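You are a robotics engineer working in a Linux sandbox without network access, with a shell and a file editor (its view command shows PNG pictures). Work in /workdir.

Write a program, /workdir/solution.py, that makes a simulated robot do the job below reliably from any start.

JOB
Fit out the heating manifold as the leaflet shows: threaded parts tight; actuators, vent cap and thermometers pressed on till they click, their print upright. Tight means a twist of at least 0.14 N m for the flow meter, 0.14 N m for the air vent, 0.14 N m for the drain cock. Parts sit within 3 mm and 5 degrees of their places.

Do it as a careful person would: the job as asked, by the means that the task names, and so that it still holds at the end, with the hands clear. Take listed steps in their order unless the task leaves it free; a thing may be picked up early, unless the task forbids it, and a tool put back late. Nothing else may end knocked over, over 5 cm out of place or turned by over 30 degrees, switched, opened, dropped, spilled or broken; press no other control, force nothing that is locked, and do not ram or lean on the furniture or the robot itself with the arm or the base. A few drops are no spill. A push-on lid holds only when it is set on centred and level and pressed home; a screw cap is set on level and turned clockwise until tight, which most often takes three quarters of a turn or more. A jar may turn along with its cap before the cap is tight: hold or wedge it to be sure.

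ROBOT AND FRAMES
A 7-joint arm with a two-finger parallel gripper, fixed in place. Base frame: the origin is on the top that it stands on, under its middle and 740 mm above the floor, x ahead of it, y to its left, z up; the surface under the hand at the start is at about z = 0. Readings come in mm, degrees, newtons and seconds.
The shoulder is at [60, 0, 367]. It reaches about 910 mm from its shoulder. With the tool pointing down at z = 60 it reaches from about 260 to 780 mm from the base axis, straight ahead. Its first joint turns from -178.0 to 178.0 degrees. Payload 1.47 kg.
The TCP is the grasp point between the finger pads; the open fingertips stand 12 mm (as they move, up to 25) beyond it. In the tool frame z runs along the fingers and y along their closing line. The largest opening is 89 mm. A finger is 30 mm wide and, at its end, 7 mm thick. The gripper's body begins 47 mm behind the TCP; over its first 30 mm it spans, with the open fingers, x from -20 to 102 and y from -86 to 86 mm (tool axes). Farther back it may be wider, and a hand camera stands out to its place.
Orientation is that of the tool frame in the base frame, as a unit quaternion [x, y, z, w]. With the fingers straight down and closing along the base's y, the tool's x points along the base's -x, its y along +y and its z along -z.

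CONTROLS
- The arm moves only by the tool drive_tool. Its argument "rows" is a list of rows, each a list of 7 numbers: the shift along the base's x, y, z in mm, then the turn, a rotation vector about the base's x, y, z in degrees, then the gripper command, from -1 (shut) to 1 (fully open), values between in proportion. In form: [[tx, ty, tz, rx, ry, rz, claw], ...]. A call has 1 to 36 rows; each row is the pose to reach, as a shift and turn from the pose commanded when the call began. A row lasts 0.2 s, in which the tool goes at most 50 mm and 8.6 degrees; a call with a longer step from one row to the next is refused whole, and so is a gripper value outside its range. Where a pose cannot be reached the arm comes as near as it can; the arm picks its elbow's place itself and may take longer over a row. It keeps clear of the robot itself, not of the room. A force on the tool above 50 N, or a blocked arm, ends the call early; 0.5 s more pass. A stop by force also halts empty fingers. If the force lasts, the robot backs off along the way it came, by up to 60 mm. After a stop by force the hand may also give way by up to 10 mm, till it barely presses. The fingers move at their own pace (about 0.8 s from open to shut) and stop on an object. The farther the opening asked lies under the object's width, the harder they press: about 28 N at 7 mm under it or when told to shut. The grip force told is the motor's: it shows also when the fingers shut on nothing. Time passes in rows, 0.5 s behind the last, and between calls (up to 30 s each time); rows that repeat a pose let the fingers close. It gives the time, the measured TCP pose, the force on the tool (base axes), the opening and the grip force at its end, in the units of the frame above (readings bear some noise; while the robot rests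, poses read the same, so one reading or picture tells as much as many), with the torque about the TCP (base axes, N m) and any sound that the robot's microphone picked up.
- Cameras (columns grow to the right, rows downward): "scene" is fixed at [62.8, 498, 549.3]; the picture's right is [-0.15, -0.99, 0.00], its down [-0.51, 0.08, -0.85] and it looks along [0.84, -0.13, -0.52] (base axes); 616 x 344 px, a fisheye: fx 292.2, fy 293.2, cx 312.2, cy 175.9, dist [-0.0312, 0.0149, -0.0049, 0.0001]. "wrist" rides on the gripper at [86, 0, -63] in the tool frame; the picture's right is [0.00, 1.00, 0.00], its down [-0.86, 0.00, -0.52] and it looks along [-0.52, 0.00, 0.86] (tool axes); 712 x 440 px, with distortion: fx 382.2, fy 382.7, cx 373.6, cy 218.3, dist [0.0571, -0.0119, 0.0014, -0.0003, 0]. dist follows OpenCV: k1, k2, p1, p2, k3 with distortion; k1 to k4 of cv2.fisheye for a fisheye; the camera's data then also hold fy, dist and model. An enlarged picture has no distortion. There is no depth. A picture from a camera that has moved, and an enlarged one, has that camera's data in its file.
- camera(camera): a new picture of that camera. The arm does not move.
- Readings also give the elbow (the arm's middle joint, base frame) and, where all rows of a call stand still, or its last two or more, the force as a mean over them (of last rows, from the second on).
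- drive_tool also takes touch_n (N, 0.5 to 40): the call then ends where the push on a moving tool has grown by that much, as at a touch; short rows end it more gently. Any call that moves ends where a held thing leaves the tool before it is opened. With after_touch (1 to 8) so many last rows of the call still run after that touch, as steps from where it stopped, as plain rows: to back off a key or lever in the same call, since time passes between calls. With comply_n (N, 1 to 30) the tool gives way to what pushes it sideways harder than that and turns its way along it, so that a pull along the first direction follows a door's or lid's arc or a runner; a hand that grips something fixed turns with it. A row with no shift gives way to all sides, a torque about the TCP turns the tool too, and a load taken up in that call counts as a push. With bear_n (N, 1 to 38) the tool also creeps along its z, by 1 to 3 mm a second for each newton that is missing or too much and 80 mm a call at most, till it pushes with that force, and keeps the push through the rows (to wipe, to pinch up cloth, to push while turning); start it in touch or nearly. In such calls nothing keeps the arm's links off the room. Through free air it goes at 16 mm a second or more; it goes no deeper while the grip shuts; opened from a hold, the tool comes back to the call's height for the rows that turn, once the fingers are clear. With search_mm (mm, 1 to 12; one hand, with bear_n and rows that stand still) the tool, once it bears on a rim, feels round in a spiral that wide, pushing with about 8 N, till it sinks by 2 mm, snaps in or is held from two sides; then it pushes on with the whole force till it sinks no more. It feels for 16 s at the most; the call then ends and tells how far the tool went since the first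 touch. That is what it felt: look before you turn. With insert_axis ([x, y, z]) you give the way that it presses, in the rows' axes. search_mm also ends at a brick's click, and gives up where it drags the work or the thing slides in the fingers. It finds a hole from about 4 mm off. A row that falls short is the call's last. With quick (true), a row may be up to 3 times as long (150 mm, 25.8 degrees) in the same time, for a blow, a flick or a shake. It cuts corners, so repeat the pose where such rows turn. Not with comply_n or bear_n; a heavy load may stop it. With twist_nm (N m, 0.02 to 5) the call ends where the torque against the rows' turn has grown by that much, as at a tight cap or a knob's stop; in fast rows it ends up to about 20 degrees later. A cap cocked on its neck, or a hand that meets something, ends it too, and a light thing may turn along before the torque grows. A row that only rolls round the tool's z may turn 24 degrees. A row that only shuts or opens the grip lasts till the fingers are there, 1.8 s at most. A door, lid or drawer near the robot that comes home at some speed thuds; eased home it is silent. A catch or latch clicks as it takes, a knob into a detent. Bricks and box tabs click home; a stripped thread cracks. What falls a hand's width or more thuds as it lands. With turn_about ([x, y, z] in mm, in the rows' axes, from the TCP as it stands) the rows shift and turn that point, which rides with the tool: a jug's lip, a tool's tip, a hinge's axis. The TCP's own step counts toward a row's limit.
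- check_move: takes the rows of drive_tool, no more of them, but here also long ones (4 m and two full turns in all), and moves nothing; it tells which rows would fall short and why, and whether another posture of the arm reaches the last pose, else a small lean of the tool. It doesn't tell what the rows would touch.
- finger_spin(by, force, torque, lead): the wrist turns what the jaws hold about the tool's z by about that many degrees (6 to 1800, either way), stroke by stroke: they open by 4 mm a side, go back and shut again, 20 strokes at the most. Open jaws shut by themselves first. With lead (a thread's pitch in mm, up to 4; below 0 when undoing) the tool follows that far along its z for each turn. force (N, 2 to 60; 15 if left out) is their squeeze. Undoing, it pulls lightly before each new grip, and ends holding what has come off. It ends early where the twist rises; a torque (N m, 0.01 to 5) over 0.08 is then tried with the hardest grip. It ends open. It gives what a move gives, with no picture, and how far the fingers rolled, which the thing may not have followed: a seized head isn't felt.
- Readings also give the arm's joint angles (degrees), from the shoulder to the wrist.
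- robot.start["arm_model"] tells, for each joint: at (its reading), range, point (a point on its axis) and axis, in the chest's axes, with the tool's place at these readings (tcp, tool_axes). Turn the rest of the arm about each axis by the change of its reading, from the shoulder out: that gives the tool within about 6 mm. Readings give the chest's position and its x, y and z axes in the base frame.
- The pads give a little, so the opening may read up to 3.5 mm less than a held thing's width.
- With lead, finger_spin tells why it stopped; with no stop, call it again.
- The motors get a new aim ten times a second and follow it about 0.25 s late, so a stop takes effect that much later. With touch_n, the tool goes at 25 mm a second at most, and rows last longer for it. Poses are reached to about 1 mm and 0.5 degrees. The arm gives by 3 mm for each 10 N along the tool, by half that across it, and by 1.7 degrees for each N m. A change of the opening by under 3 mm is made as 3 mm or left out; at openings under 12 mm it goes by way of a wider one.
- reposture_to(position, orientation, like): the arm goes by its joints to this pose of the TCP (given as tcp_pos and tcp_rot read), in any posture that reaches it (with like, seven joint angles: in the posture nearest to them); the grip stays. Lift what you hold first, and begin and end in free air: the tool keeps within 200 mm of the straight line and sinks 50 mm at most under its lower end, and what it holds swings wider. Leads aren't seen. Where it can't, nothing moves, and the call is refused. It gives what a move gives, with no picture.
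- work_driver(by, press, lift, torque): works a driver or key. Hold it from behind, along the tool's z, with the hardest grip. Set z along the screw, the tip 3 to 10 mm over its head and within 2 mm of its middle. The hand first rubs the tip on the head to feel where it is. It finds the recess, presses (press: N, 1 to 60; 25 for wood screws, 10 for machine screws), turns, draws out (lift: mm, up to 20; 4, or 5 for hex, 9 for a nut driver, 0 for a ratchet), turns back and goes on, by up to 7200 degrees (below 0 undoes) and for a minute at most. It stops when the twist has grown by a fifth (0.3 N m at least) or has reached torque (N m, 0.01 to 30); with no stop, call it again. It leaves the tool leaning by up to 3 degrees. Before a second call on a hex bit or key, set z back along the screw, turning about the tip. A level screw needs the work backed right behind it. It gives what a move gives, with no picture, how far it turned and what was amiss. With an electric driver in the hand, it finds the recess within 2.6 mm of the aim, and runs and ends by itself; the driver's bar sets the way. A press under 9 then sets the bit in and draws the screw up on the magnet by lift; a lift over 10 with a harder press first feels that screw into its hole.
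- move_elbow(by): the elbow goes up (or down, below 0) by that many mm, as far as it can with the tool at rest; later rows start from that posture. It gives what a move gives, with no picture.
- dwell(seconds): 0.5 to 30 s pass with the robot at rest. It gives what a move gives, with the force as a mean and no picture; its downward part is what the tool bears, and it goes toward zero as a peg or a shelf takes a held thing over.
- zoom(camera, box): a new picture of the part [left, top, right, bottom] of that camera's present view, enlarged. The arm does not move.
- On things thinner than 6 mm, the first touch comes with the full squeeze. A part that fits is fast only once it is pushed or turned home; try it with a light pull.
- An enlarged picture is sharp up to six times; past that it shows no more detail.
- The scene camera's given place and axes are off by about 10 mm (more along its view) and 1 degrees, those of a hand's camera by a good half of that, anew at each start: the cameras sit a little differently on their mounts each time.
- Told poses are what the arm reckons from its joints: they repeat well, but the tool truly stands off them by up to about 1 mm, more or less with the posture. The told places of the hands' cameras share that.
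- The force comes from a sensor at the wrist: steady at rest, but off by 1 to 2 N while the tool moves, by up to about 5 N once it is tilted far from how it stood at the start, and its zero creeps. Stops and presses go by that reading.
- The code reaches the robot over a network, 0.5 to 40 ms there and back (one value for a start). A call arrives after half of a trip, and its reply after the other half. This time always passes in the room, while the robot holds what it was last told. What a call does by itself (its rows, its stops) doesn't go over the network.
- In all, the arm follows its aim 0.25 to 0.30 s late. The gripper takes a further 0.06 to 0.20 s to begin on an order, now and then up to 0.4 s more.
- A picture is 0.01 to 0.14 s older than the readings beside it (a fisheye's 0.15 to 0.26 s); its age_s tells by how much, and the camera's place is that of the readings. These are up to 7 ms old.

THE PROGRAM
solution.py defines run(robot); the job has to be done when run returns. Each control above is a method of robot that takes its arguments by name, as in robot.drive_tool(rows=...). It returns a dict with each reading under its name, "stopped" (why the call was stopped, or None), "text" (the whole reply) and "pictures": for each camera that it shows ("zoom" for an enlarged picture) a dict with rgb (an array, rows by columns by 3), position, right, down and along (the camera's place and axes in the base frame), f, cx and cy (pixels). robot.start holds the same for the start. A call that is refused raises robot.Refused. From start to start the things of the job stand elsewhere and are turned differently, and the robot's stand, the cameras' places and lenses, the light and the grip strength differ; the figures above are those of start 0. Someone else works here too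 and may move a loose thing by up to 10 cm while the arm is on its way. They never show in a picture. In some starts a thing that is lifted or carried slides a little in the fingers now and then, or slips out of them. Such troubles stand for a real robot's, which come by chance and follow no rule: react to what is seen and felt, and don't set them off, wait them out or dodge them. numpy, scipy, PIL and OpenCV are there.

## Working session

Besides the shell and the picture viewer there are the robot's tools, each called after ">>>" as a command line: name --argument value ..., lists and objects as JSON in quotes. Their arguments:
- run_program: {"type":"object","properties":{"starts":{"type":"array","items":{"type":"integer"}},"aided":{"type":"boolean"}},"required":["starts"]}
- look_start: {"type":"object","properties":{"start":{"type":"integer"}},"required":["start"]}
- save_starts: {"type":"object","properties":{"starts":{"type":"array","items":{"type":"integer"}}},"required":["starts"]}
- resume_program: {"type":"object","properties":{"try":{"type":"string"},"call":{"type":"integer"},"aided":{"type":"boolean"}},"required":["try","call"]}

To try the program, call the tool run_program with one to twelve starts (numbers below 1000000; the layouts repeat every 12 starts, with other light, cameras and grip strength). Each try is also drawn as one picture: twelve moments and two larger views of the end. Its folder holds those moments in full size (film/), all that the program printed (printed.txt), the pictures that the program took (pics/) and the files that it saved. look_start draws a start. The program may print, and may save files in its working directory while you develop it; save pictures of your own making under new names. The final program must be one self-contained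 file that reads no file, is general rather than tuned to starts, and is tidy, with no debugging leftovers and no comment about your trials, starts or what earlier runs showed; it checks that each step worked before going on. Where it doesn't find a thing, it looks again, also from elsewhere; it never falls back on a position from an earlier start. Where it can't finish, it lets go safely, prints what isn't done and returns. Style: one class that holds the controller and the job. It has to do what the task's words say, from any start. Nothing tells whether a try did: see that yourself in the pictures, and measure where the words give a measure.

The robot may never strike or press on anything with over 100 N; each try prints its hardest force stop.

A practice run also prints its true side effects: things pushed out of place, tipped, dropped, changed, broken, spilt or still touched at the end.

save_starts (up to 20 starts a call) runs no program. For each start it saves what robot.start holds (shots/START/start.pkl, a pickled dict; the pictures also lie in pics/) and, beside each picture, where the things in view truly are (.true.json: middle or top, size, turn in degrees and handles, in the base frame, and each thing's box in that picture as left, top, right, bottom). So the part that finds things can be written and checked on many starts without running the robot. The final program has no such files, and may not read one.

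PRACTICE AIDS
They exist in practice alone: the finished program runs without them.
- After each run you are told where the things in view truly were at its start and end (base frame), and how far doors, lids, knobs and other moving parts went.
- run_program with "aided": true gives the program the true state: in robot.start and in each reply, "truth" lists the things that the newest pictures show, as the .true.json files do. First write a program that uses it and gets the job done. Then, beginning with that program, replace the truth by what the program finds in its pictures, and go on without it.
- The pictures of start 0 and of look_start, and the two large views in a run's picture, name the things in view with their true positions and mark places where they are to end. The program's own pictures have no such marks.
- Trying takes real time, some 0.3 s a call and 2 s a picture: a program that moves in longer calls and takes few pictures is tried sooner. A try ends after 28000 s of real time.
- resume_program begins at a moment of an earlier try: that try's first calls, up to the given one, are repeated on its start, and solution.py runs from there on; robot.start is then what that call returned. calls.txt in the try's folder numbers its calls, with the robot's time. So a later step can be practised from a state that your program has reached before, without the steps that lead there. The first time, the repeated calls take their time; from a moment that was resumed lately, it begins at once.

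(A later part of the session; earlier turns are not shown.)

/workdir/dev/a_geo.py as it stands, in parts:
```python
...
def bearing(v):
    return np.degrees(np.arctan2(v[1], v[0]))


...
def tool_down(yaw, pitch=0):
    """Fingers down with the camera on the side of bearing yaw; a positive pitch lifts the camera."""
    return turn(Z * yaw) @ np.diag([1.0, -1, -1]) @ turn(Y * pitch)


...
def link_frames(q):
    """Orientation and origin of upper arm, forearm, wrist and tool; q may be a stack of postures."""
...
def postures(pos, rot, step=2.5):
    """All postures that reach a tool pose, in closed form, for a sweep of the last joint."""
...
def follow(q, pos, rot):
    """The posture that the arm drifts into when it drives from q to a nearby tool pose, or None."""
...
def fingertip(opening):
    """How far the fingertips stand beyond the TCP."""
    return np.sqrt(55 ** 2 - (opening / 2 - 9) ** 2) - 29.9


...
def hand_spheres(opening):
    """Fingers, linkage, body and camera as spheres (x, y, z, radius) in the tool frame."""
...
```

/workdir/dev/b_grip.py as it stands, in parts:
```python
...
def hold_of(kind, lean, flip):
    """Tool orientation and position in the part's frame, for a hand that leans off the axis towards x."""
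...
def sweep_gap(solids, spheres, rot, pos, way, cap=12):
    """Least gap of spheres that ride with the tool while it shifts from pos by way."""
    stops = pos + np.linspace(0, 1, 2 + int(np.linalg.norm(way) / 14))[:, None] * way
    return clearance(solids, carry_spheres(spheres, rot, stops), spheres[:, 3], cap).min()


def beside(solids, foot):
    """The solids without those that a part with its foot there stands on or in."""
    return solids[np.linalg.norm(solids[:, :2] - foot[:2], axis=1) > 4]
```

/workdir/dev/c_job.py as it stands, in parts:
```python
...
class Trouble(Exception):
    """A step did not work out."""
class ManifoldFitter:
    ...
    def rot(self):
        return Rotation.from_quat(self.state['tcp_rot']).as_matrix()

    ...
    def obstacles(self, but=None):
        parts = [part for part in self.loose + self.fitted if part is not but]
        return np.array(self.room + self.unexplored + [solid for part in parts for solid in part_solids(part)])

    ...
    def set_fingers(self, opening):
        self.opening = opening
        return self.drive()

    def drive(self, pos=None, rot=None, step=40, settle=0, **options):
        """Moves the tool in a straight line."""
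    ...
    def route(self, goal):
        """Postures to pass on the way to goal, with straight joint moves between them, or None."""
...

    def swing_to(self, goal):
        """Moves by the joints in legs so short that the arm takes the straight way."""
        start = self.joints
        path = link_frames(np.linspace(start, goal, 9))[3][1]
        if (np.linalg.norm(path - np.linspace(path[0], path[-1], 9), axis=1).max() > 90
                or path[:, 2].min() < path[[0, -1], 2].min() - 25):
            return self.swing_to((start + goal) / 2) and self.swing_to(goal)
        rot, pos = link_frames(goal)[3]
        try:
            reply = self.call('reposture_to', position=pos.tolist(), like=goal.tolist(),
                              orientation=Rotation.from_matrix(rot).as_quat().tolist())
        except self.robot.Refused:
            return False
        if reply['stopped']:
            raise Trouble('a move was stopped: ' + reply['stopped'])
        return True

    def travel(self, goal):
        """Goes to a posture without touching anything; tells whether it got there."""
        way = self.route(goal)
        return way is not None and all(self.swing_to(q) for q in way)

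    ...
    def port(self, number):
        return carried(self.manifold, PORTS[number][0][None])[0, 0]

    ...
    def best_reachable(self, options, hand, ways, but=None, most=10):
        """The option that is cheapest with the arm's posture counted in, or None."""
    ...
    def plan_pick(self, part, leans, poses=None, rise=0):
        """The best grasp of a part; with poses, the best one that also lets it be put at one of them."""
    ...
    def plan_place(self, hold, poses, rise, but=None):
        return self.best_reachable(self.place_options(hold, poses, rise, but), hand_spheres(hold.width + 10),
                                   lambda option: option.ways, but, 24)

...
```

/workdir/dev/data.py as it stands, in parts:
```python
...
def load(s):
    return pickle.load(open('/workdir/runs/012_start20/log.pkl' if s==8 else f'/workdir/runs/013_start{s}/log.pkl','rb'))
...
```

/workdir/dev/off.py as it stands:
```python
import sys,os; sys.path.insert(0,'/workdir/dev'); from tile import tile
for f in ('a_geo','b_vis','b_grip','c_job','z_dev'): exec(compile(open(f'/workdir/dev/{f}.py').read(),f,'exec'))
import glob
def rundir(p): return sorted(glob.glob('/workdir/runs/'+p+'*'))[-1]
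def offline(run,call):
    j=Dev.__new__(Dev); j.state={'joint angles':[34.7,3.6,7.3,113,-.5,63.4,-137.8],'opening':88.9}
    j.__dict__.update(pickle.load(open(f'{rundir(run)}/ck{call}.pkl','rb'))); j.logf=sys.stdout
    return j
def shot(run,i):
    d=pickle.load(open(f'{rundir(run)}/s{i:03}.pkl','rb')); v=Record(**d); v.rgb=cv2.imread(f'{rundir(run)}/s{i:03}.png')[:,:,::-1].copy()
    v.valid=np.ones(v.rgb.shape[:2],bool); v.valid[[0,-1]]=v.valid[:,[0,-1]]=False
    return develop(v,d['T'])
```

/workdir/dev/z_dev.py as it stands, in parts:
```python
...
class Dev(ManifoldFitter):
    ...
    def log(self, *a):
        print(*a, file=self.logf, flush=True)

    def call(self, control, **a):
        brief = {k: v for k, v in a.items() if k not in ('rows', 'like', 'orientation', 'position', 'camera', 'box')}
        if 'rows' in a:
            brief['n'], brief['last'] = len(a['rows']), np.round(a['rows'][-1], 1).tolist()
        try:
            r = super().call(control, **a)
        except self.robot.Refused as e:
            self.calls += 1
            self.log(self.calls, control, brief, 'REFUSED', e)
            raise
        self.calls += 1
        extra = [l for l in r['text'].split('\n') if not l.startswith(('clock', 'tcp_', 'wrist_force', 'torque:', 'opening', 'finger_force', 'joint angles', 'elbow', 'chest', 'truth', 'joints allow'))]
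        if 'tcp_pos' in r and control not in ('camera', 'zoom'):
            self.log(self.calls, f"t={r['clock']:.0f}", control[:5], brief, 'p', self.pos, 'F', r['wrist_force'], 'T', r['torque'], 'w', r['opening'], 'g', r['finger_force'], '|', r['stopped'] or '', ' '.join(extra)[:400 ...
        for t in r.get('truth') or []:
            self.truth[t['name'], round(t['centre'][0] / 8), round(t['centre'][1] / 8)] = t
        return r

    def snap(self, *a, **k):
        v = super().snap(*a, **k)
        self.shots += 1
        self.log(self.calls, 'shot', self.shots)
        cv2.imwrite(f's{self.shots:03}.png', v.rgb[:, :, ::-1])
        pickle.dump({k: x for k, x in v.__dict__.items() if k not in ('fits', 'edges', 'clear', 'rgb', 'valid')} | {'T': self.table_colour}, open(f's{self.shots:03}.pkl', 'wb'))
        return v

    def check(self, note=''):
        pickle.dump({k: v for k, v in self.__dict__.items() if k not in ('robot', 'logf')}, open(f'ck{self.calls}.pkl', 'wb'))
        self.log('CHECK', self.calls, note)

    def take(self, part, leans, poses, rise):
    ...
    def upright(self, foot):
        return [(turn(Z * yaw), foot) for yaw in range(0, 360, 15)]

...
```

View /workdir/start0/pics/000_scene.png

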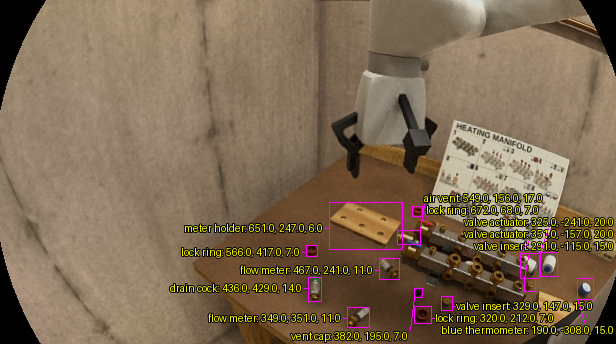

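```bash
cd /workdir && ./lg 019 60 | tail -50; ls runs/019_start11 v; tail -5 runs/019_start11/calls.txt | cut -c1-400; tail -20 runs/019_start11/printed.txt
```

```text
 yaw -4.3463658087726165
73 t=197 drive {n: 3 [0 0 0 0 0 -2 -1]} p [313.6 139.4 102.3] F [-2.1 1.5 1.3] T [-0.06 0.03 0.31] w 20.9 g 27.6 |
 yaw -6.408876675262382
74 t=199 drive {n: 3 [0 0 0 0 0 -2 -1]} p [313.3 139.5 102.3] F [-0.5 0.3 0.5] T [-0.04 0 0.31] w 20.9 g 27.6 |
 yaw -8.590307204783375
75 t=200 drive {n: 3 [0 0 0 0 0 -2 -1]} p [313.7 139.4 102.3] F [-2.4 1.1 1.3] T [0.01 -0.01 0.32] w 20.9 g 27.7 |
 yaw -10.427090723385344
76 t=201 drive {n: 3 [0 0 0 0 0 -2 -1]} p [313.7 139.3 102.3] F [0.3 -0.3 0.4] T [0 0.02 0.3] w 20.9 g 27.7 |
 yaw -12.842101445727089
77 t=202 drive {n: 3 [0 0 0 0 0 -2 -1]} p [313.7 139.4 102.3] F [0.1 -0.1 0.7] T [-0.02 -0.03 0.27] w 20.9 g 28.0 |
 yaw -14.464567014310825
78 t=203 drive {n: 3 [0 0 0 0 0 -2 -1]} p [313.5 139.5 102.3] F [-0.3 0.3 0.2] T [-0.04 -0.02 0.26] w 20.9 g 28.2 |
 yaw -16.782246872311482
79 t=204 drive {n: 3 [0 0 0 0 0 -2 -1]} p [313.4 139.6 102.3] F [-0.6 0.2 0.3] T [0 -0.02 0.22] w 20.9 g 27.8 |
 yaw -18.404447562966148
80 t=205 drive {n: 1 [0 0 0 0 0 0 -0.3]} p [314.1 139.3 102.3] F [0.2 0.1 0.3] T [-0.02 0.02 0] w 31.7 g 0.0 |
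81 t=206 drive {n: 2 [0 0 70 0 0 0 -0.3]} p [313.8 139.5 172.6] F [0.3 -0.1 0.4] T [0 0.03 0] w 31.7 g 0.0 |
===== lock ring
plan 0 0 100.5954639411086 [ 80.3 31.9 -0.1 134. 0.2 14.1 35. ] [ 0. 0. 27.8]
82 t=208 drive {n: 1 [0 0 0 0 0 0 -0]} p [313.8 139.7 172.5] F [0.3 0 0.3] T [-0.01 0.04 0] w 42.9 g 0.1 |
84 shot 24
seen [134.2 427.5 7. ] -> [131.7 429.4 7. ] [ 0. 0. 100.] [ 0. 0. 100.] 0.994474609375 0.6381737522667641
85 t=212 drive {n: 1 [-2.5 1.8 -28 0.2 0.2 0 -0]} p [131.8 430.2 70.4] F [0 -0.2 0.7] T [0.03 0 0] w 42.9 g 0.1 |
86 t=214 drive {touch_n: 6 n: 6 [-0.1 -0.8 -42.6 -0.1 -0.3 0 -0]} p [131.8 428.5 27.3] F [0 -0.2 0.6] T [0.03 -0.01 0] w 42.9 g 0.1 |
87 t=215 drive {n: 1 [0 0 0 0 0 0 -1]} p [131.8 428.6 27.9] F [0.3 -0.2 0.4] T [0.02 0.03 0] w 30.4 g 27.7 |
88 t=217 drive {n: 4 [0 0 70 0 0 0 -1]} p [131.6 428.3 97.5] F [0.1 -0.2 0.4] T [0.03 0 -0.01] w 30.4 g 27.5 |
91 t=220 drive {n: 1 [0.3 0.3 0.1 -0.1 0 -0.1 -1]} p [314. 140.2 157. ] F [0 0 0.8] T [0 -0.01 -0.01] w 30.4 g 28.2 |
92 shot 25
final [313.9 140. 104.8]
93 t=224 drive {touch_n: 3 n: 19 [-0.1 -0.2 -55.2 -0.1 0 -0.1 -1]} p [314.3 140.3 113.8] F [-0.2 0 0.5] T [-0.01 -0.04 -0.01] w 30.4 g 28.3 | stopped in row 17: touch; stopped in row 17: touch;
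CHECK 93 touch
94 t=226 drive {bear_n: 8 n: 9 [0 0 0 0 0 0 -1]} p [314.4 140. 112. ] F [-0.3 -3.1 7] T [-0.11 0.07 0.02] w 30.4 g 27.8 |
95 t=229 drive {bear_n: 16 n: 9 [0 0 0 0 0 0 -1]} p [313.6 140. 108.1] F [-5.4 -2.6 16.5] T [-0.15 0.08 0] w 30.4 g 27.1 |
96 t=231 drive {bear_n: 24 n: 9 [0 0 0 0 0 0 -1]} p [314.3 140. 104.1] F [-6.7 -4 21.3] T [-0.16 0.08 0] w 30.4 g 28.2 |
97 t=233 drive {bear_n: 32 n: 9 [0 0 0 0 0 0 -1]} p [316.5 140.5 84.2] F [-2.6 -4.9 22.9] T [-0.08 0.09 0.04] w 29.9 g 27.3 |
98 shot 26
99 t=235 drive {n: 1 [0 0 0 0 0 0 -0.1]} p [316.4 140.2 84.2] F [0 -0.1 0.6] T [0.01 0 0.01] w 38.7 g 0.1 |
100 t=236 drive {n: 4 [0 0 50 0 0 0 -0.1]} p [313.9 140.2 128.7] F [0.1 0.3 0.3] T [-0.04 -0.01 0.01] w 38.7 g 0.1 |
101 shot 27
CHECK 101 done
===== valve insert
plan 0 0 138.0743137333189 [-11. 27.6 -39.6 153.6 75.9 17.8 102.5] [ 0. 0. 40.6]
102 t=238 drive {n: 1 [0 0 0 0 0 0 -0.2]} p [314. 140.2 128.5] F [0.1 0.1 0.1] T [-0.02 0.01 0.01] w 36.1 g 0.1 |
106 shot 28
seen [ 179. -273.3 14.5] -> [ 178.7 -273.8 14.5] [ 0. 0. 100.] [ 0. 0. 100.] 0.9782946134868421 0.5229244729384922
107 t=244 drive {n: 1 [-0.2 -0.9 -28.1 -0.2 -0.2 0 -0.2]} p [ 179.4 -274.2 82.9] F [0.1 -0.2 0.7] T [0.03 0 0] w 36.1 g 0.1 |
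108 t=247 drive {touch_n: 6 n: 6 [-0.7 0.4 -42.3 0 0.1 0 -0.2]} p [ 178. -274.1 40.3] F [0.2 0.2 0.6] T [-0.02 0.02 0.01] w 36.1 g 0.1 |
109 t=248 drive {n: 1 [0 0 0 0 0 0 -1]} p [ 177.9 -274.2 40.3] F [0 -0.3 0.6] T [0.03 0 0.01] w 22.0 g 27.8 |
110 t=249 drive {n: 4 [0 0 70 0 0 0 -1]} p [ 178.4 -273.4 110.9] F [0 -0.1 0.2] T [0.01 -0.02 0.01] w 22.0 g 28.1 |
111 reposture_to {} REFUSED it found no way there; nothing moved
runs/019_start11:
calls.txt
ck101.pkl
ck93.pkl
film
film.png
log.txt
pics
printed.txt
s024.pkl
s024.png
s025.pkl
s025.png
s026.pkl
s026.png
s027.pkl
s027.png
s028.pkl
s028.png
solution.py

v:
a.png
b.png
m0.png
m1.png
m2.png
106 242.9 s camera
107 244.3 s drive_tool
108 246.7 s drive_tool
109 247.8 s drive_tool
110 249.3 s drive_tool
Traceback (most recent call last):
  File "solution.py", line 1274, in run
    j.pushfit('valve insert',7,-14,near=np.array([178,-273,0]))
    ~~~~~~~~~^^^^^^^^^^^^^^^^^^^^^^^^^^^^^^^^^^^^^^^^^^^^^^^^^^
  File "solution.py", line 1254, in pushfit
    assert self.travel(o.postures[1])
           ~~~~~~~~~~~^^^^^^^^^^^^^^^
AssertionError
```

```bash
cd /workdir && cat > dev/t.py <<'E'
exec(open('/workdir/dev/off.py').read())
j=offline('019',101)
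part=min((p for p in j.loose if p.kind=='valve insert'), key=lambda p: np.linalg.norm(p.foot-[178,-273,0]))
foot=j.port(7)-14*Z; poses=j.upright(foot)
j.state={'joint angles':[20,-10,0,110,0,60,0],'opening':36}
g=j.plan_pick(part,(0,),poses,25)
print(g.postures)
j.loose=[p for p in j.loose if p is not part]; j.held=g.hold
j.state={'joint angles':follow(np.array([-11,27.6,-39.6,153.6,75.9,17.8,102.5]),np.array([178.4,-273.4,110.9]),link_frames(np.array([-11,27.6,-39.6,153.6,75.9,17.8,102.5]))[3][0]),'opening':22}
print(j.joints)
o=j.plan_place(g.hold,poses,25)
print(o.postures[1], o.pos, bearing(o.rot[:,0]))
w=j.route(o.postures[1])
for q in w: print(q, link_frames(q)[3][1], link_frames(q)[3][0][:,2])
E
python3 dev/t.py; grep -h -i "refus" runs/*/log.txt runs/*/printed.txt | sort | uniq -c | head
```

```text
[array([-67. ,  18.2,   0.1, 161.3,  -2. ,   0.6, -65. ]), array([-68.8,  -1.3,   2.4, 163.9,   0.2,  17.4, -66.6]), array([-68.8,  -1.3,   2.4, 163.9,   0.2,  17.4, -66.6])]
[ 31.5  12.3 -89.6 162.1  35.7  21.6 133.2]
[ 54.2 -13.1  -3.1 172.3  -2.   20.7 128. ] [217.8 199.7  99.6] -75.00000000000003
[ 25.5 -36.  -34.2 162.5 -15.3  56.9 157.6] [305.   -8.4 219.2] [-0.1  0.1 -1. ]
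[ 54.2 -13.1  -3.1 172.3  -2.   20.7 128. ] [217.8 199.8 124.6] [-0.  0. -1.]
      1 111 reposture_to {} REFUSED it found no way there; nothing moved
      1 Refused: -27 is not a number from 0 to 440
     12 Refused: it found no way there; nothing moved
      1 ['Refused', '__class__', '__delattr__', '__dict__', '__dir__', '__doc__', '__eq__', '__firstlineno__', '__format__', '__ge__', '__getattr__', '__getattribute__', '__getstate__', '__gt__', '__hash__', '__init__', '__init_subclass__', '__le__', '__lt__', '__module__', '__ne__', '__new__', '__reduce__', '__reduce_ex__', '__repr__', '__setattr__', '__sizeof__', '__static_attributes__', '__str__', '__subclasshook__', '__weakref__', '_answer', '_n', 'start']
      1 refused [  88.   26.  -10.  109. -101.  112.  -50.] it found no way there; nothing moved
      1 refused [  88.   26.  -10.  109. -101.  112. -140.] it found no way there; nothing moved
      1 refused [143.  12. 285.] [ -18.  -70.    2.  169. -172.  -68.  -28.] it found no way there; nothing moved
      1 refused [214. 128. 296.] [  81.  -49.   -9.  162.  149.  -52. -120.] it found no way there; nothing moved
      1 refused [219.  11. 285.] [ -11.  -47.    6.  160. -171.  -53.  -15.] it found no way there; nothing moved
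```

```bash
cd /workdir && python3 - <<'E'
import re
s=open('dev/z_dev.py').read()
s=s.replace("""self.log(self.calls, control, brief, 'REFUSED', e)""","""self.log(self.calls, control, brief, 'REFUSED', e, self.joints, np.round(a.get('like', 0), 1), np.round(a.get('position', 0)))""")
open('dev/z_dev.py','w').write(s)
E
cat > dev/e3.py <<'E'
def run(robot):
    j=Dev(robot,('019_start11',101))
    part=min((p for p in j.loose if p.kind=='valve insert'), key=lambda p: np.linalg.norm(p.foot-[178,-273,0]))
    j.loose=[p for p in j.loose if p is not part]; j.held=hold_of('valve insert',0,0); j.opening=0; j.calls=110
    foot=j.port(7)-14*Z; poses=j.upright(foot)
    o=j.plan_place(j.held,poses,25)
    way=j.route(o.postures[1])
    j.log(j.joints, way)
    def leg(goal,depth=0):
        start=j.joints
        rot,pos=link_frames(goal)[3]
        try:
            j.call('reposture_to', position=pos.tolist(), like=goal.tolist(), orientation=Rotation.from_matrix(rot).as_quat().tolist())
            j.log('ok',goal,j.joints); return True
        except robot.Refused:
            if depth>=3:
                return False
            return leg((start+goal)/2,depth+1) and leg(goal,depth+1)
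    for q in way:
        if not leg(q): break
    j.check()
E
./m e3
```

```text
(no output)
```

>>> resume_program --try "019_start11" --call 110 --aided true

```text
start 11: the program ran to its end; ended at 256 s after 6 calls; force stops 0; side effects: mf insert2 is still touched; picture: runs/020_start11/film.png
truly, at the start (base frame, mm): lock ring middle [177.0, 496.0, 7.0], turned 39.0 degrees; valve insert middle [349.0, 241.0, 15.0], turned 70.0 degrees; lock ring middle [231.0, 699.0, 7.0], turned -74.0 degrees; valve insert middle [280.0, 31.0, 15.0], turned 87.0 degrees; lock ring middle [132.0, 430.0, 7.0], turned 149.0 degrees; valve insert middle [178.0, -273.0, 15.0], turned -117.0 degrees; flow meter middle [31.0, 377.0, 11.0], turned 8.0 degrees; valve actuator middle [499.0, -115.0, 20.0], turned 79.0 degrees; flow meter middle [416.0, 366.0, 11.0], turned 3.0 degrees; valve actuator middle [278.0, -263.0, 20.0], turned 116.0 degrees; flow meter middle [96.0, 678.0, 11.0], turned -42.0 degrees; valve actuator middle [348.0, -137.0, 20.0], turned -63.0 degrees; red thermometer middle [109.0, -228.0, 15.0], turned -154.0 degrees; blue thermometer middle [357.0, 20.0, 15.0], turned -147.0 degrees; air vent middle [420.0, 473.0, 17.0], turned 1.0 degrees; vent cap middle [59.0, 514.0, 7.0], turned -28.0 degrees
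truly, at the end (base frame, mm): lock ring middle [177.0, 496.0, 7.0], turned 39.0 degrees; valve insert middle [349.0, 241.0, 15.0], turned 70.0 degrees; lock ring middle [231.0, 699.0, 7.0], turned -74.0 degrees; lock ring middle [314.0, 141.0, 83.0], turned 103.0 degrees; valve insert middle [219.0, 199.0, 99.0], turned 33.0 degrees; flow meter middle [31.0, 377.0, 11.0], turned 8.0 degrees; valve actuator middle [499.0, -115.0, 20.0], turned 79.0 degrees; flow meter middle [416.0, 366.0, 11.0], turned 3.0 degrees; valve actuator middle [278.0, -263.0, 20.0], turned 116.0 degrees; flow meter middle [314.0, 140.0, 90.0], turned 30.0 degrees; valve actuator middle [348.0, -137.0, 20.0], turned -63.0 degrees; blue thermometer middle [357.0, 20.0, 15.0], turned -147.0 degrees; air vent middle [420.0, 473.0, 17.0], turned 1.0 degrees; vent cap middle [59.0, 514.0, 7.0], turned -28.0 degrees; drain cock middle [496.0, 549.0, 14.0], turned -80.0 degrees; leaflet middle [555.0, 200.0, 133.0], turned -90.0 degrees
```

```bash
cd /workdir && cut -c1-260 runs/020*/log.txt
```

```text
[ 32.2  10.7 -91.1 162.5  32.2  20.6 135.7] [array([ 25.5, -36.4, -34. , 162.4, -15.6,  56.7, 157.8]), array([ 54.2, -13.1,  -3.1, 172.3,  -2. ,  20.7, 128. ])]
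111 reposture_to {} REFUSED it found no way there; nothing moved [ 32.2  10.7 -91.1 162.5  32.2  20.6 135.7] [ 25.5 -36.4 -34.  162.4 -15.6  56.7 157.8] [308.  -9. 221.]
112 reposture_to {} REFUSED it found no way there; nothing moved [ 32.2  10.7 -91.1 162.5  32.2  20.6 135.7] [ 28.9 -12.8 -62.5 162.5   8.3  38.6 146.7] [294. -79. 131.]
113 t=250 repos {} p [ 255.3 -168.3  103.1] F [0.2, 0.0, 0.4] T [-0.04, 0.02, 0.0] w 22.0 g 28.1 |  
ok [ 30.5  -1.1 -76.8 162.5  20.3  29.6 141.2] [ 23.7  -1.5 -70.  162.6  19.   29.6 142.4]
114 t=252 repos {} p [294.1 -78.9 129.9] F [0.1, 0.2, 0.2] T [-0.07, 0.02, 0.01] w 22.0 g 28.0 |  
ok [ 28.9 -12.8 -62.5 162.5   8.3  38.6 146.7] [ 26.5 -11.5 -59.6 162.3  10.8  38.8 144.9]
115 t=254 repos {} p [307.6  -9.4 220.8] F [0.2, 0.0, 0.0] T [-0.01, 0.0, 0.0] w 22.0 g 27.6 |  
ok [ 25.5 -36.4 -34.  162.4 -15.6  56.7 157.8] [ 26.5 -36.4 -35.1 162.2 -16.4  57.  158.4]
116 t=256 repos {} p [218.3 199.8 124.8] F [-0.1, -0.1, 0.0] T [0.02, -0.03, 0.0] w 22.0 g 28.0 |  
ok [ 54.2 -13.1  -3.1 172.3  -2.   20.7 128. ] [ 52.3 -13.   -0.9 172.2  -0.8  20.9 127.2]
CHECK 116 
```

View /workdir/runs/020_start11/film.png

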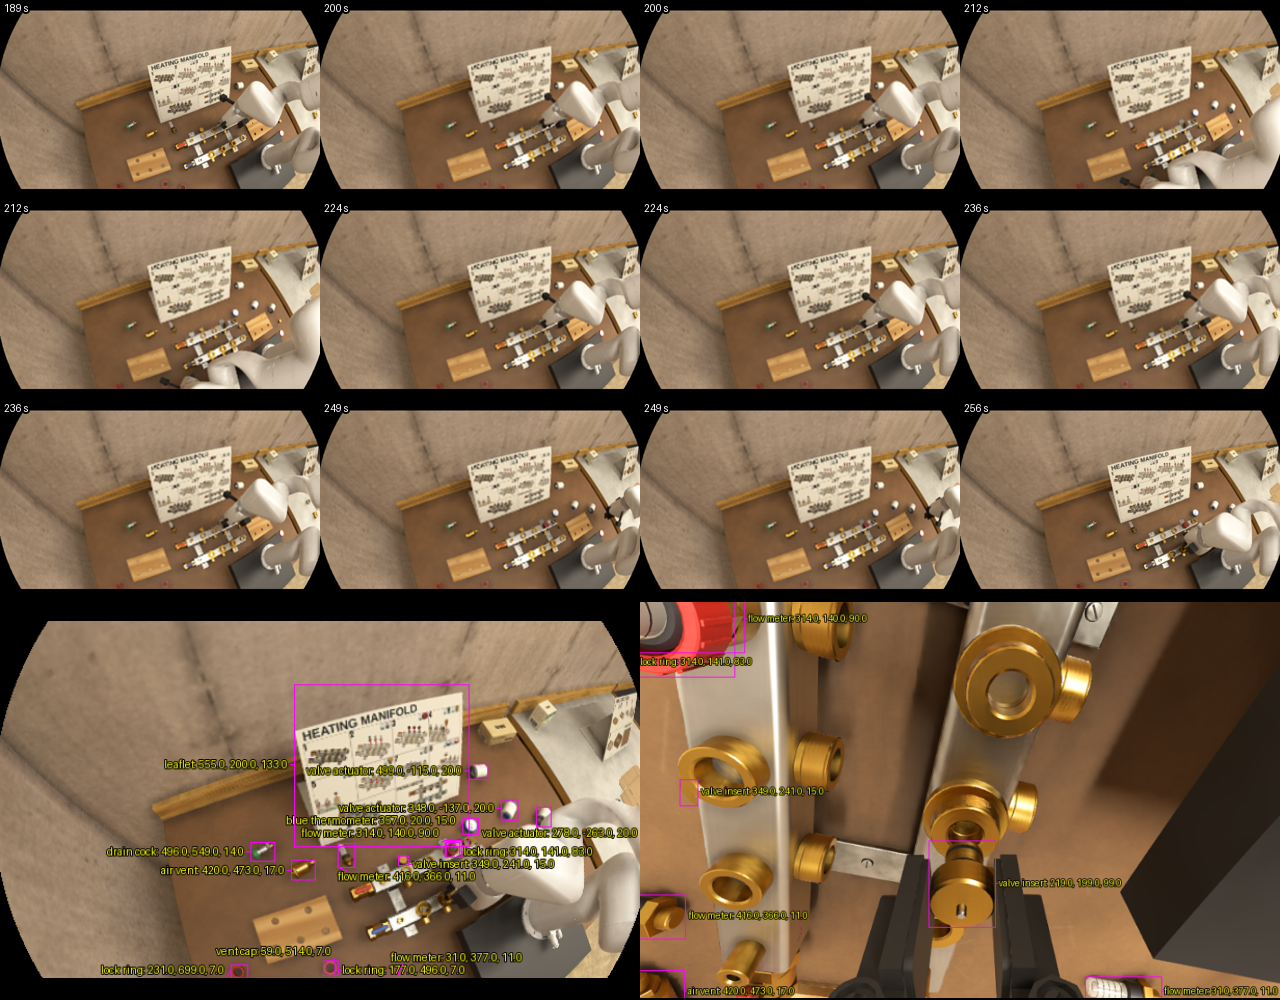

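```bash
cd /workdir && python3 - <<'E'
import json
d=json.load(open('shots/11/pics/000_scene.true.json')) if __import__('os').path.exists('shots/11/pics/000_scene.true.json') else None
import glob
if d is None: print(glob.glob('shots/11/*'))
else:
    T=d if isinstance(d,list) else d[list(d)[0]]
    seen=set()
    for t in T:
        if t['name'] not in seen: seen.add(t['name']); print(t)
E
```

```text
Traceback (most recent call last):
  File "<stdin>", line 8, in <module>
TypeError: 'float' object is not iterable
```

```bash
cd /workdir && python3 - <<'E'
s=open('dev/c_job.py').read()
old=s[s.index("    def swing_to(self, goal):"):s.index("    def travel(self, goal):")]
new='''    def swing_to(self, goal):
        """Moves by the joints in legs so short that the arm takes the straight way."""
        start = self.joints
        path = link_frames(np.linspace(start, goal, 9))[3][1]
        if (np.linalg.norm(path - np.linspace(path[0], path[-1], 9), axis=1).max() < 90
                and path[:, 2].min() > path[[0, -1], 2].min() - 25):
            rot, pos = link_frames(goal)[3]
            try:
                reply = self.call('reposture_to', position=pos.tolist(), like=goal.tolist(),
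                                  orientation=Rotation.from_matrix(rot).as_quat().tolist())
                if reply['stopped']:
                    raise Trouble('a move was stopped: ' + reply['stopped'])
                return True
            except self.robot.Refused:
                if np.abs(goal - start).max() < 8:
                    self.drive(pos, rot)
                    return np.abs(goal - self.joints).max() < 15
        return self.swing_to((start + goal) / 2) and self.swing_to(goal)

'''
s=s.replace(old,new); open('dev/c_job.py','w').write(s)
s=open('dev/z_dev.py').read()
s=s.replace("""            self.truth[t['name'], round(t['centre'][0] / 8), round(t['centre'][1] / 8)] = t
""","""            self.truth[t['name'], round(t['centre'][0] / 8), round(t['centre'][1] / 8)] = t
        if control in ('camera', 'zoom') and getattr(self, 'watch', None):
            T = [t for t in r.get('truth') or [] if self.watch in t['name']]
            if T:
                t = min(T, key=lambda t: np.linalg.norm(np.array(t['centre']) - self.pos))
                self.log('   TRUE', {k: v for k, v in t.items() if k not in ('box', 'name')})
""")
open('dev/z_dev.py','w').write(s)
E
cat > dev/e3.py <<'E'
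def seat(j,kind,port,dz,rise,forces,o=None):
    foot=j.port(port)+dz*Z; j.watch=kind
    if o is None:
        o=j.plan_place(j.held,j.upright(foot),rise)
        assert j.travel(o.postures[1])
    j.drive(o.pos + Z * rise, o.rot); j.snap(foot + Z * 30, 90)
    j.log('final', o.pos)
    j.drive(o.pos - 3 * Z, o.rot, step=3, touch_n=3); j.snap(foot + Z * 30, 90); j.check('touch')
    for f in forces:
        j.drive(settle=6, bear_n=f, insert_axis=[0, 0, -1]); j.snap(foot + Z * 30, 90)
    j.set_fingers(j.held.width + 10); j.held = None
    j.drive(j.pos + o.ways[1], step=15); j.snap(foot + Z * 20, 90)
    j.fitted.append(Record(kind=kind, foot=foot, axis=Z)); j.check('done')
def get(j,kind,port,dz,leans,rise,near=None):
    j.watch=kind; j.log('=====',kind)
    part = min((p for p in j.loose if p.kind == kind), key=lambda p: np.linalg.norm(p.foot - (j.port(port) if near is None else near)))
    return j.take(part, leans, j.upright(j.port(port)+dz*Z), rise)
def run(robot):
    j=Dev(robot,('020_start11',116))
    seat(j,'valve insert',7,-14,25,(8,16))
    get(j,'actuator',7,0,(35,45,55,65),25,np.array([278,-263,0]))
    seat(j,'actuator',7,0,25,(8,16))
    get(j,'red thermometer',4,-15,(0,),25)
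    seat(j,'red thermometer',4,-15,25,(8,16,22))
E
./m e3
```

```text
(no output)
```

>>> resume_program --try "020_start11" --call 116 --aided true

```text
refused: call: 1 to 114 in that try
```

```bash
cd /workdir && ./lg 021
```

```text
ls: cannot access '/workdir/runs/021*': No such file or directory
Traceback (most recent call last):
  File "<stdin>", line 3, in <module>
FileNotFoundError: [Errno 2] No such file or directory: '/log.txt'
```

```bash
cd /workdir && python3 - <<'E'
s=open('dev/z_dev.py').read()
s=s.replace("""            self.calls += 1
            self.log(self.calls, control, brief, 'REFUSED'""","""            self.log(self.calls, control, brief, 'REFUSED'""")
open('dev/z_dev.py','w').write(s)
E
sed -i "s/j=Dev(robot,('020_start11',116))/j=Dev(robot,('020_start11',116)); j.calls=114/" dev/e3.py; ./m e3
```

```text
(no output)
```

>>> resume_program --try "020_start11" --call 114 --aided true

```text
start 11: the program ran to its end; ended at 337 s after 65 calls; force stops 0; side effects: none; picture: runs/021_start11/film.png
truly, at the start (base frame, mm): lock ring middle [177.0, 496.0, 7.0], turned 39.0 degrees; valve insert middle [349.0, 241.0, 15.0], turned 70.0 degrees; lock ring middle [231.0, 699.0, 7.0], turned -74.0 degrees; valve insert middle [280.0, 31.0, 15.0], turned 87.0 degrees; lock ring middle [132.0, 430.0, 7.0], turned 149.0 degrees; valve insert middle [178.0, -273.0, 15.0], turned -117.0 degrees; flow meter middle [31.0, 377.0, 11.0], turned 8.0 degrees; valve actuator middle [499.0, -115.0, 20.0], turned 79.0 degrees; flow meter middle [416.0, 366.0, 11.0], turned 3.0 degrees; valve actuator middle [278.0, -263.0, 20.0], turned 116.0 degrees; flow meter middle [96.0, 678.0, 11.0], turned -42.0 degrees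; valve actuator middle [348.0, -137.0, 20.0], turned -63.0 degrees; red thermometer middle [109.0, -228.0, 15.0], turned -154.0 degrees; blue thermometer middle [357.0, 20.0, 15.0], turned -147.0 degrees; air vent middle [420.0, 473.0, 17.0], turned 1.0 degrees; vent cap middle [59.0, 514.0, 7.0], turned -28.0 degrees
truly, at the end (base frame, mm): lock ring middle [177.0, 496.0, 7.0], turned 39.0 degrees; valve insert middle [349.0, 241.0, 15.0], turned 70.0 degrees; lock ring middle [231.0, 699.0, 7.0], turned -74.0 degrees; flow meter middle [31.0, 377.0, 11.0], turned 8.0 degrees; valve actuator middle [499.0, -115.0, 20.0], turned 79.0 degrees; flow meter middle [416.0, 366.0, 11.0], turned 3.0 degrees; valve actuator middle [219.0, 200.0, 96.0], turned 150.0 degrees; red thermometer middle [314.0, 320.0, 77.0], turned -109.0 degrees; blue thermometer middle [357.0, 20.0, 15.0], turned -147.0 degrees; air vent middle [420.0, 473.0, 17.0], turned 1.0 degrees; vent cap middle [59.0, 514.0, 7.0], turned -28.0 degrees; drain cock middle [496.0, 549.0, 14.0], turned -80.0 degrees; meter holder middle [286.0, 535.0, 6.0], turned -90.0 degrees; leaflet middle [555.0, 200.0, 133.0], turned -90.0 degrees
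```

```bash
cd /workdir && ./lg 021
```

```text
116 t=256 drive {n: 1 [0.3 0.3 -0.4 -0.1 -0.1 0 -1]} p [217.7 200.6 124.5] F [0.2 0 0.1] T [0 0.02 0] w 22.0 g 28.2 |
 TRUE {centre: [218 200 99] size: [22 22 29] yaw: 33 tilt: 1 foot_top_z: [84 114]}
117 shot 28
final [217.8 199.7 99.6]
118 t=258 drive {touch_n: 3 n: 10 [0.1 -0.9 -27.9 -0.1 -0.1 0 -1]} p [218. 200.2 110.5] F [-0.2 -0.1 1] T [0.02 -0.02 0.01] w 22.0 g 27.8 | stopped in row 7: touch; stopped in row 7: touch;
 TRUE {centre: [218 199 85] size: [22 22 29] yaw: 33 tilt: 1 foot_top_z: [70 99]}
119 shot 29
CHECK 119 touch
120 t=260 drive {bear_n: 8 n: 7 [0 0 0 0 0 0 -1]} p [218. 200.5 110.2] F [-2.1 -0.6 9.2] T [-0.04 0.05 0.01] w 22.0 g 28.0 |
 TRUE {centre: [218 200 84] size: [22 22 29] yaw: 33 tilt: 1 foot_top_z: [70 99]}
121 shot 30
122 t=262 drive {bear_n: 16 n: 7 [0 0 0 0 0 0 -1]} p [218.2 201. 106.7] F [-3 -2.2 15.3] T [-0.07 0.08 0.02] w 22.0 g 27.3 |
 TRUE {centre: [218 200 81] size: [22 22 29] yaw: 33 tilt: 1 foot_top_z: [66 96]}
123 shot 31
124 t=264 drive {n: 1 [0 0 0 0 0 0 -0.3]} p [218.1 200.9 106.6] F [0 -0.2 0.9] T [0.03 -0.02 0.01] w 31.7 g 0.1 |
125 t=265 drive {n: 4 [0 0 50 0 0 0 -0.3]} p [217.8 200. 151.4] F [-0.1 -0.2 0.5] T [0.02 -0.03 -0.01] w 31.7 g 0.0 |
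 TRUE {centre: [218 200 81] size: [22 22 29] yaw: 33 tilt: 1 foot_top_z: [66 96]}
126 shot 32
CHECK 126 done
===== actuator
plan 65 0 190.53269751390428 [ -53.5 35.5 6. 122.8 -12.3 51. -150. ] [14.5 0. 44.8]
127 t=266 drive {n: 1 [0 0 0 0 0 0 0.2]} p [217.9 199.9 151.4] F [-0.1 -0.3 0.4] T [0.03 -0.03 -0.01] w 53.7 g 0.0 |
 TRUE {centre: [278 -263 20] size: [40 40 53] yaw: 116 tilt: 90 foot_top_z: [0 40]}
132 shot 33
seen [ 279.5 -263.1 20. ] -> [ 278.2 -264.2 20. ] [ 43.6 -90. 0. ] [ 44.4 -89.6 0. ] 0.5921612218521991 0.5397569727153796
133 t=277 drive {n: 1 [-12.4 6.7 -24.8 0.1 -0.3 0.6 0.2]} p [ 305.8 -290.7 70.8] F [-0.7 0.1 0.8] T [-0.05 -0.15 -0.02] w 53.7 g 0.0 |
134 t=279 drive {touch_n: 6 n: 6 [-16.1 11.8 -36.8 -0.2 0.5 0 0.2]} p [ 289.8 -278.4 34.2] F [-0.6 0.3 1.1] T [-0.09 -0.14 0] w 53.7 g 0.0 |
135 t=281 drive {n: 1 [0 0 0 0 0 0 -1]} p [ 289.7 -278.2 34.2] F [-0.7 0.4 1.3] T [-0.08 -0.15 -0.01] w 40.7 g 27.6 |
136 t=282 drive {n: 4 [0 0 70 0 0 0 -1]} p [ 289.3 -278.6 103.9] F [-0.2 0.2 -0.2] T [-0.07 -0.08 0] w 40.7 g 27.7 |
141 t=290 drive {n: 1 [0.1 -0.2 0.2 0 0 0.1 -1]} p [207.3 210.2 142.8] F [0 -1.7 1.1] T [0.32 0.19 0.16] w 40.7 g 27.2 |
 TRUE {centre: [218 200 124] size: [40 40 53] yaw: 150 tilt: 0 foot_top_z: [98 151]}
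142 shot 34
final [207.5 210. 117.8]
143 t=292 drive {touch_n: 3 n: 10 [0.2 -0.2 -28 0.1 -0.1 0.1 -1]} p [208. 210. 115.2] F [-0.7 -1.6 1.1] T [0.3 0.14 0.24] w 40.7 g 27.5 |
 TRUE {centre: [218 200 97] size: [40 40 53] yaw: 150 tilt: 0 foot_top_z: [70 123]}
144 shot 35
CHECK 144 touch
145 t=294 drive {bear_n: 8 n: 7 [0 0 0 0 0 0 -1]} p [207.8 210.2 114.4] F [-1 -2.2 9.1] T [0.19 0.07 0.19] w 40.7 g 27.6 |
 TRUE {centre: [218 200 96] size: [40 40 53] yaw: 150 tilt: 0 foot_top_z: [69 122]}
146 shot 36
147 t=296 drive {bear_n: 16 n: 7 [0 0 0 0 0 0 -1]} p [208. 210.3 114.3] F [-0.7 -1.7 16.2] T [0.18 0.02 0.23] w 40.7 g 27.6 |
 TRUE {centre: [219 200 96] size: [40 40 53] yaw: 150 tilt: 1 foot_top_z: [69 123]}
148 shot 37
149 t=298 drive {n: 1 [0 0 0 0 0 0 0.1]} p [208. 210.5 114.2] F [-0.2 -1.9 1.9] T [0.31 0.14 0.23] w 49.5 g 0.1 |
150 t=299 drive {n: 4 [-32 32 21.1 0 0 0 0.1]} p [175.7 241.8 131.6] F [-0.5 -1.8 2.2] T [0.31 0.16 0.22] w 49.5 g 0.0 |
 TRUE {centre: [219 200 96] size: [40 40 53] yaw: 150 tilt: 2 foot_top_z: [68 123]}
151 shot 38
CHECK 151 done
===== red thermometer
plan 0 0 130.7971930937584 [-54.4 24.8 -39.3 158.7 -95.8 -15.5 -10. ] [ 0. 0. 41.1]
152 t=301 drive {n: 1 [0 0 0 0 0 0 0.2]} p [175.3 240.9 132. ] F [-0.2 -2 1.8] T [0.29 0.15 0.21] w 52.8 g 0.0 |
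 TRUE {centre: [109 -228 15] size: [39 39 29] yaw: -154 tilt: 0 foot_top_z: [0 29]}
157 shot 39
seen [ 109.9 -228.2 14.5] -> [ 108.2 -228.1 14.5] [ 0. 0. 100.] [ 0. 0. 100.] 0.8762991167094609 0.6883078361152115
158 t=311 drive {n: 1 [-1.3 -1.3 -28.3 -0.2 0.1 0.1 0.2]} p [ 108.6 -228.4 83.2] F [0 0.3 0.8] T [-0.05 0 0.03] w 52.8 g 0.0 |
159 t=314 drive {touch_n: 6 n: 6 [-0.4 0.3 -42.1 0 -0.2 -0.1 0.2]} p [ 108.8 -228.9 40.6] F [-0.4 0.1 0.4] T [-0.01 -0.07 0.01] w 52.8 g 0.0 |
160 t=315 drive {n: 1 [0 0 0 0 0 0 -1]} p [ 108.7 -229.3 40.7] F [-0.2 -0.2 1.1] T [0 -0.04 0] w 38.5 g 27.8 |
161 t=316 drive {n: 4 [0 0 70 0 0 0 -1]} p [ 108.1 -229. 110.8] F [-0.1 0 0.5] T [-0.01 -0.04 0.02] w 38.5 g 28.2 |
161 reposture_to {} REFUSED it found no way there; nothing moved [ -20.9 21.7 -70.7 152. -132.8 -28.6 31.2] [ -5.6 -0.8 -44.8 147.8 -80.2 7.3 1. ] [ 378. -314. 205.]
166 t=326 drive {n: 1 [1 0.1 0 0.1 0.2 0 -1]} p [314.7 320.4 126.3] F [-0.2 0 0.3] T [-0.01 -0.04 0] w 38.5 g 27.7 |
 TRUE {centre: [315 321 100] size: [39 39 29] yaw: -109 tilt: 2 foot_top_z: [85 115]}
167 shot 40
final [313.5 320. 101.1]
168 t=328 drive {touch_n: 3 n: 10 [-1.2 -0.4 -28.2 0.2 0 0 -1]} p [314.1 319.4 112.7] F [-0.2 -0.6 0.7] T [0.04 -0.03 0.01] w 38.5 g 27.6 | stopped in row 7: touch; stopped in row 7: touch;
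 TRUE {centre: [314 320 86] size: [39 39 29] yaw: -109 tilt: 2 foot_top_z: [71 101]}
169 shot 41
CHECK 169 touch
170 t=330 drive {bear_n: 8 n: 7 [0 0 0 0 0 0 -1]} p [314.1 319.4 112.7] F [-2.6 -4.8 9.3] T [-0.11 0.12 0.01] w 38.5 g 28.3 |
 TRUE {centre: [314 320 86] size: [39 39 29] yaw: -109 tilt: 2 foot_top_z: [71 101]}
171 shot 42
172 t=332 drive {bear_n: 16 n: 7 [0 0 0 0 0 0 -1]} p [314.2 319.4 112.7] F [-5 -7.6 16.9] T [-0.15 0.15 0.01] w 38.5 g 27.7 |
 TRUE {centre: [314 320 86] size: [39 39 29] yaw: -109 tilt: 2 foot_top_z: [71 101]}
173 shot 43
174 t=334 drive {bear_n: 22 n: 7 [0 0 0 0 0 0 -1]} p [314.3 319.5 103.4] F [-5.3 -7 20.2] T [-0.18 0.2 0.02] w 38.5 g 27.4 |
 TRUE {centre: [314 320 77] size: [39 39 29] yaw: -109 tilt: 3 foot_top_z: [62 93]}
175 shot 44
176 t=335 drive {n: 1 [0 0 0 0 0 0 0.1]} p [314.2 319.5 103.3] F [0.4 -0.1 0.5] T [0.01 0.06 0.02] w 49.3 g 0.0 |
177 t=337 drive {n: 4 [0 0 50 0 0 0 0.1]} p [314.2 320.4 145.3] F [0.3 -0.1 0.3] T [0.02 0.02 0.01] w 49.3 g 0.1 |
 TRUE {centre: [314 320 77] size: [39 39 29] yaw: -109 tilt: 2 foot_top_z: [62 93]}
178 shot 45
CHECK 178 done
```

```bash
cd /workdir && cat > dev/e3h.py <<'E'
def seat(j,kind,port,dz,rise,forces,o=None,**kw):
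    foot=j.port(port)+dz*Z; j.watch=kind
    if o is None:
        o=j.plan_place(j.held,j.upright(foot),rise)
        assert j.travel(o.postures[1])
    j.drive(o.pos + Z * rise, o.rot); j.snap(foot + Z * 30, 90)
    j.log('final', o.pos)
    j.drive(o.pos - 3 * Z, o.rot, step=3, touch_n=3); j.snap(foot + Z * 30, 90); j.check('touch')
    for f in forces:
        j.drive(settle=6, bear_n=f, insert_axis=[0, 0, -1],**kw); j.snap(foot + Z * 30, 90)
    j.set_fingers(j.held.width + 10); j.held = None
    j.drive(j.pos + o.ways[1], step=15); j.snap(foot + Z * 20, 90)
    j.fitted.append(Record(kind=kind, foot=foot, axis=Z)); j.check('done')
def get(j,kind,port,dz,leans,rise,near=None):
    j.watch=kind; j.log('=====',kind)
    part = min((p for p in j.loose if p.kind == kind), key=lambda p: np.linalg.norm(p.foot - (j.port(port) if near is None else near)))
    return j.take(part, leans, j.upright(j.port(port)+dz*Z), rise)
def press(j,kind,port,top,opening,forces,**kw):
    j.watch=kind; j.log('===== press',kind)
    at=j.port(port)*[1,1,0]+Z*(top+fingertip(opening))
    j.set_fingers(opening)
    opts=[Record(pos=at+Z*8,rot=tool_down(y),cost=0) for y in range(0,360,30)]
    opts=[o for o in opts if sweep_gap(beside(j.obstacles(),at),hand_spheres(opening),o.rot,at,Z*30)>4]
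    o=j.best_reachable(opts,hand_spheres(opening),lambda o:[Z*25])
    assert j.travel(o.postures[1])
    j.log('expect',at)
    j.drive(at-5*Z,o.rot,step=4,touch_n=3)
    for f in forces:
        j.drive(settle=6, bear_n=f,**kw); j.snap(at-30*Z, 90)
    j.drive(j.pos+Z*50); j.snap(at-30*Z, 90); j.check('pressed')
E
cat dev/e3h.py - > dev/e3.py <<'E'
def run(robot):
    j=Dev(robot,('021_start11',178))
    press(j,'red thermometer',4,92,0,(12,20,28,36))
    press(j,'actuator',7,123,0,(15,22,29,36))
    get(j,'valve insert',8,-14,(0,),25,np.array([280,31,0]))
    seat(j,'valve insert',8,-14,25,(12,20),comply_n=2)
    press(j,'valve insert',8,88,9,(20,28,36))
E
./m e3
```

```text
(no output)
```

>>> resume_program --try "021_start11" --call 178 --aided true

```text
start 11: the program ran to its end; ended at 402 s after 58 calls; force stops 1, the hardest at 52 N; side effects: none; picture: runs/022_start11/film.png
truly, at the start (base frame, mm): lock ring middle [177.0, 496.0, 7.0], turned 39.0 degrees; valve insert middle [349.0, 241.0, 15.0], turned 70.0 degrees; lock ring middle [231.0, 699.0, 7.0], turned -74.0 degrees; valve insert middle [280.0, 31.0, 15.0], turned 87.0 degrees; lock ring middle [132.0, 430.0, 7.0], turned 149.0 degrees; valve insert middle [178.0, -273.0, 15.0], turned -117.0 degrees; flow meter middle [31.0, 377.0, 11.0], turned 8.0 degrees; valve actuator middle [499.0, -115.0, 20.0], turned 79.0 degrees; flow meter middle [416.0, 366.0, 11.0], turned 3.0 degrees; valve actuator middle [278.0, -263.0, 20.0], turned 116.0 degrees; flow meter middle [96.0, 678.0, 11.0], turned -42.0 degrees; valve actuator middle [348.0, -137.0, 20.0], turned -63.0 degrees; red thermometer middle [109.0, -228.0, 15.0], turned -154.0 degrees; blue thermometer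 middle [357.0, 20.0, 15.0], turned -147.0 degrees; air vent middle [420.0, 473.0, 17.0], turned 1.0 degrees; vent cap middle [59.0, 514.0, 7.0], turned -28.0 degrees
truly, at the end (base frame, mm): lock ring middle [177.0, 496.0, 7.0], turned 39.0 degrees; valve insert middle [349.0, 241.0, 15.0], turned 70.0 degrees; lock ring middle [231.0, 699.0, 7.0], turned -74.0 degrees; valve insert middle [218.0, 260.0, 72.0], turned 147.0 degrees; lock ring middle [314.0, 141.0, 83.0], turned 103.0 degrees; flow meter middle [31.0, 377.0, 11.0], turned 8.0 degrees; valve actuator middle [499.0, -115.0, 20.0], turned 79.0 degrees; flow meter middle [416.0, 366.0, 11.0], turned 3.0 degrees; valve actuator middle [220.0, 202.0, 94.0], turned 150.0 degrees; flow meter middle [314.0, 140.0, 90.0], turned 30.0 degrees; valve actuator middle [348.0, -137.0, 20.0], turned -63.0 degrees; red thermometer middle [314.0, 320.0, 73.0], turned -109.0 degrees; blue thermometer middle [357.0, 20.0, 15.0], turned -147.0 degrees; air vent middle [420.0, 473.0, 17.0], turned 1.0 degrees; vent cap middle [59.0, 514.0, 7.0], turned -28.0 degrees; drain cock middle [496.0, 549.0, 14.0], turned -80.0 degrees
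```

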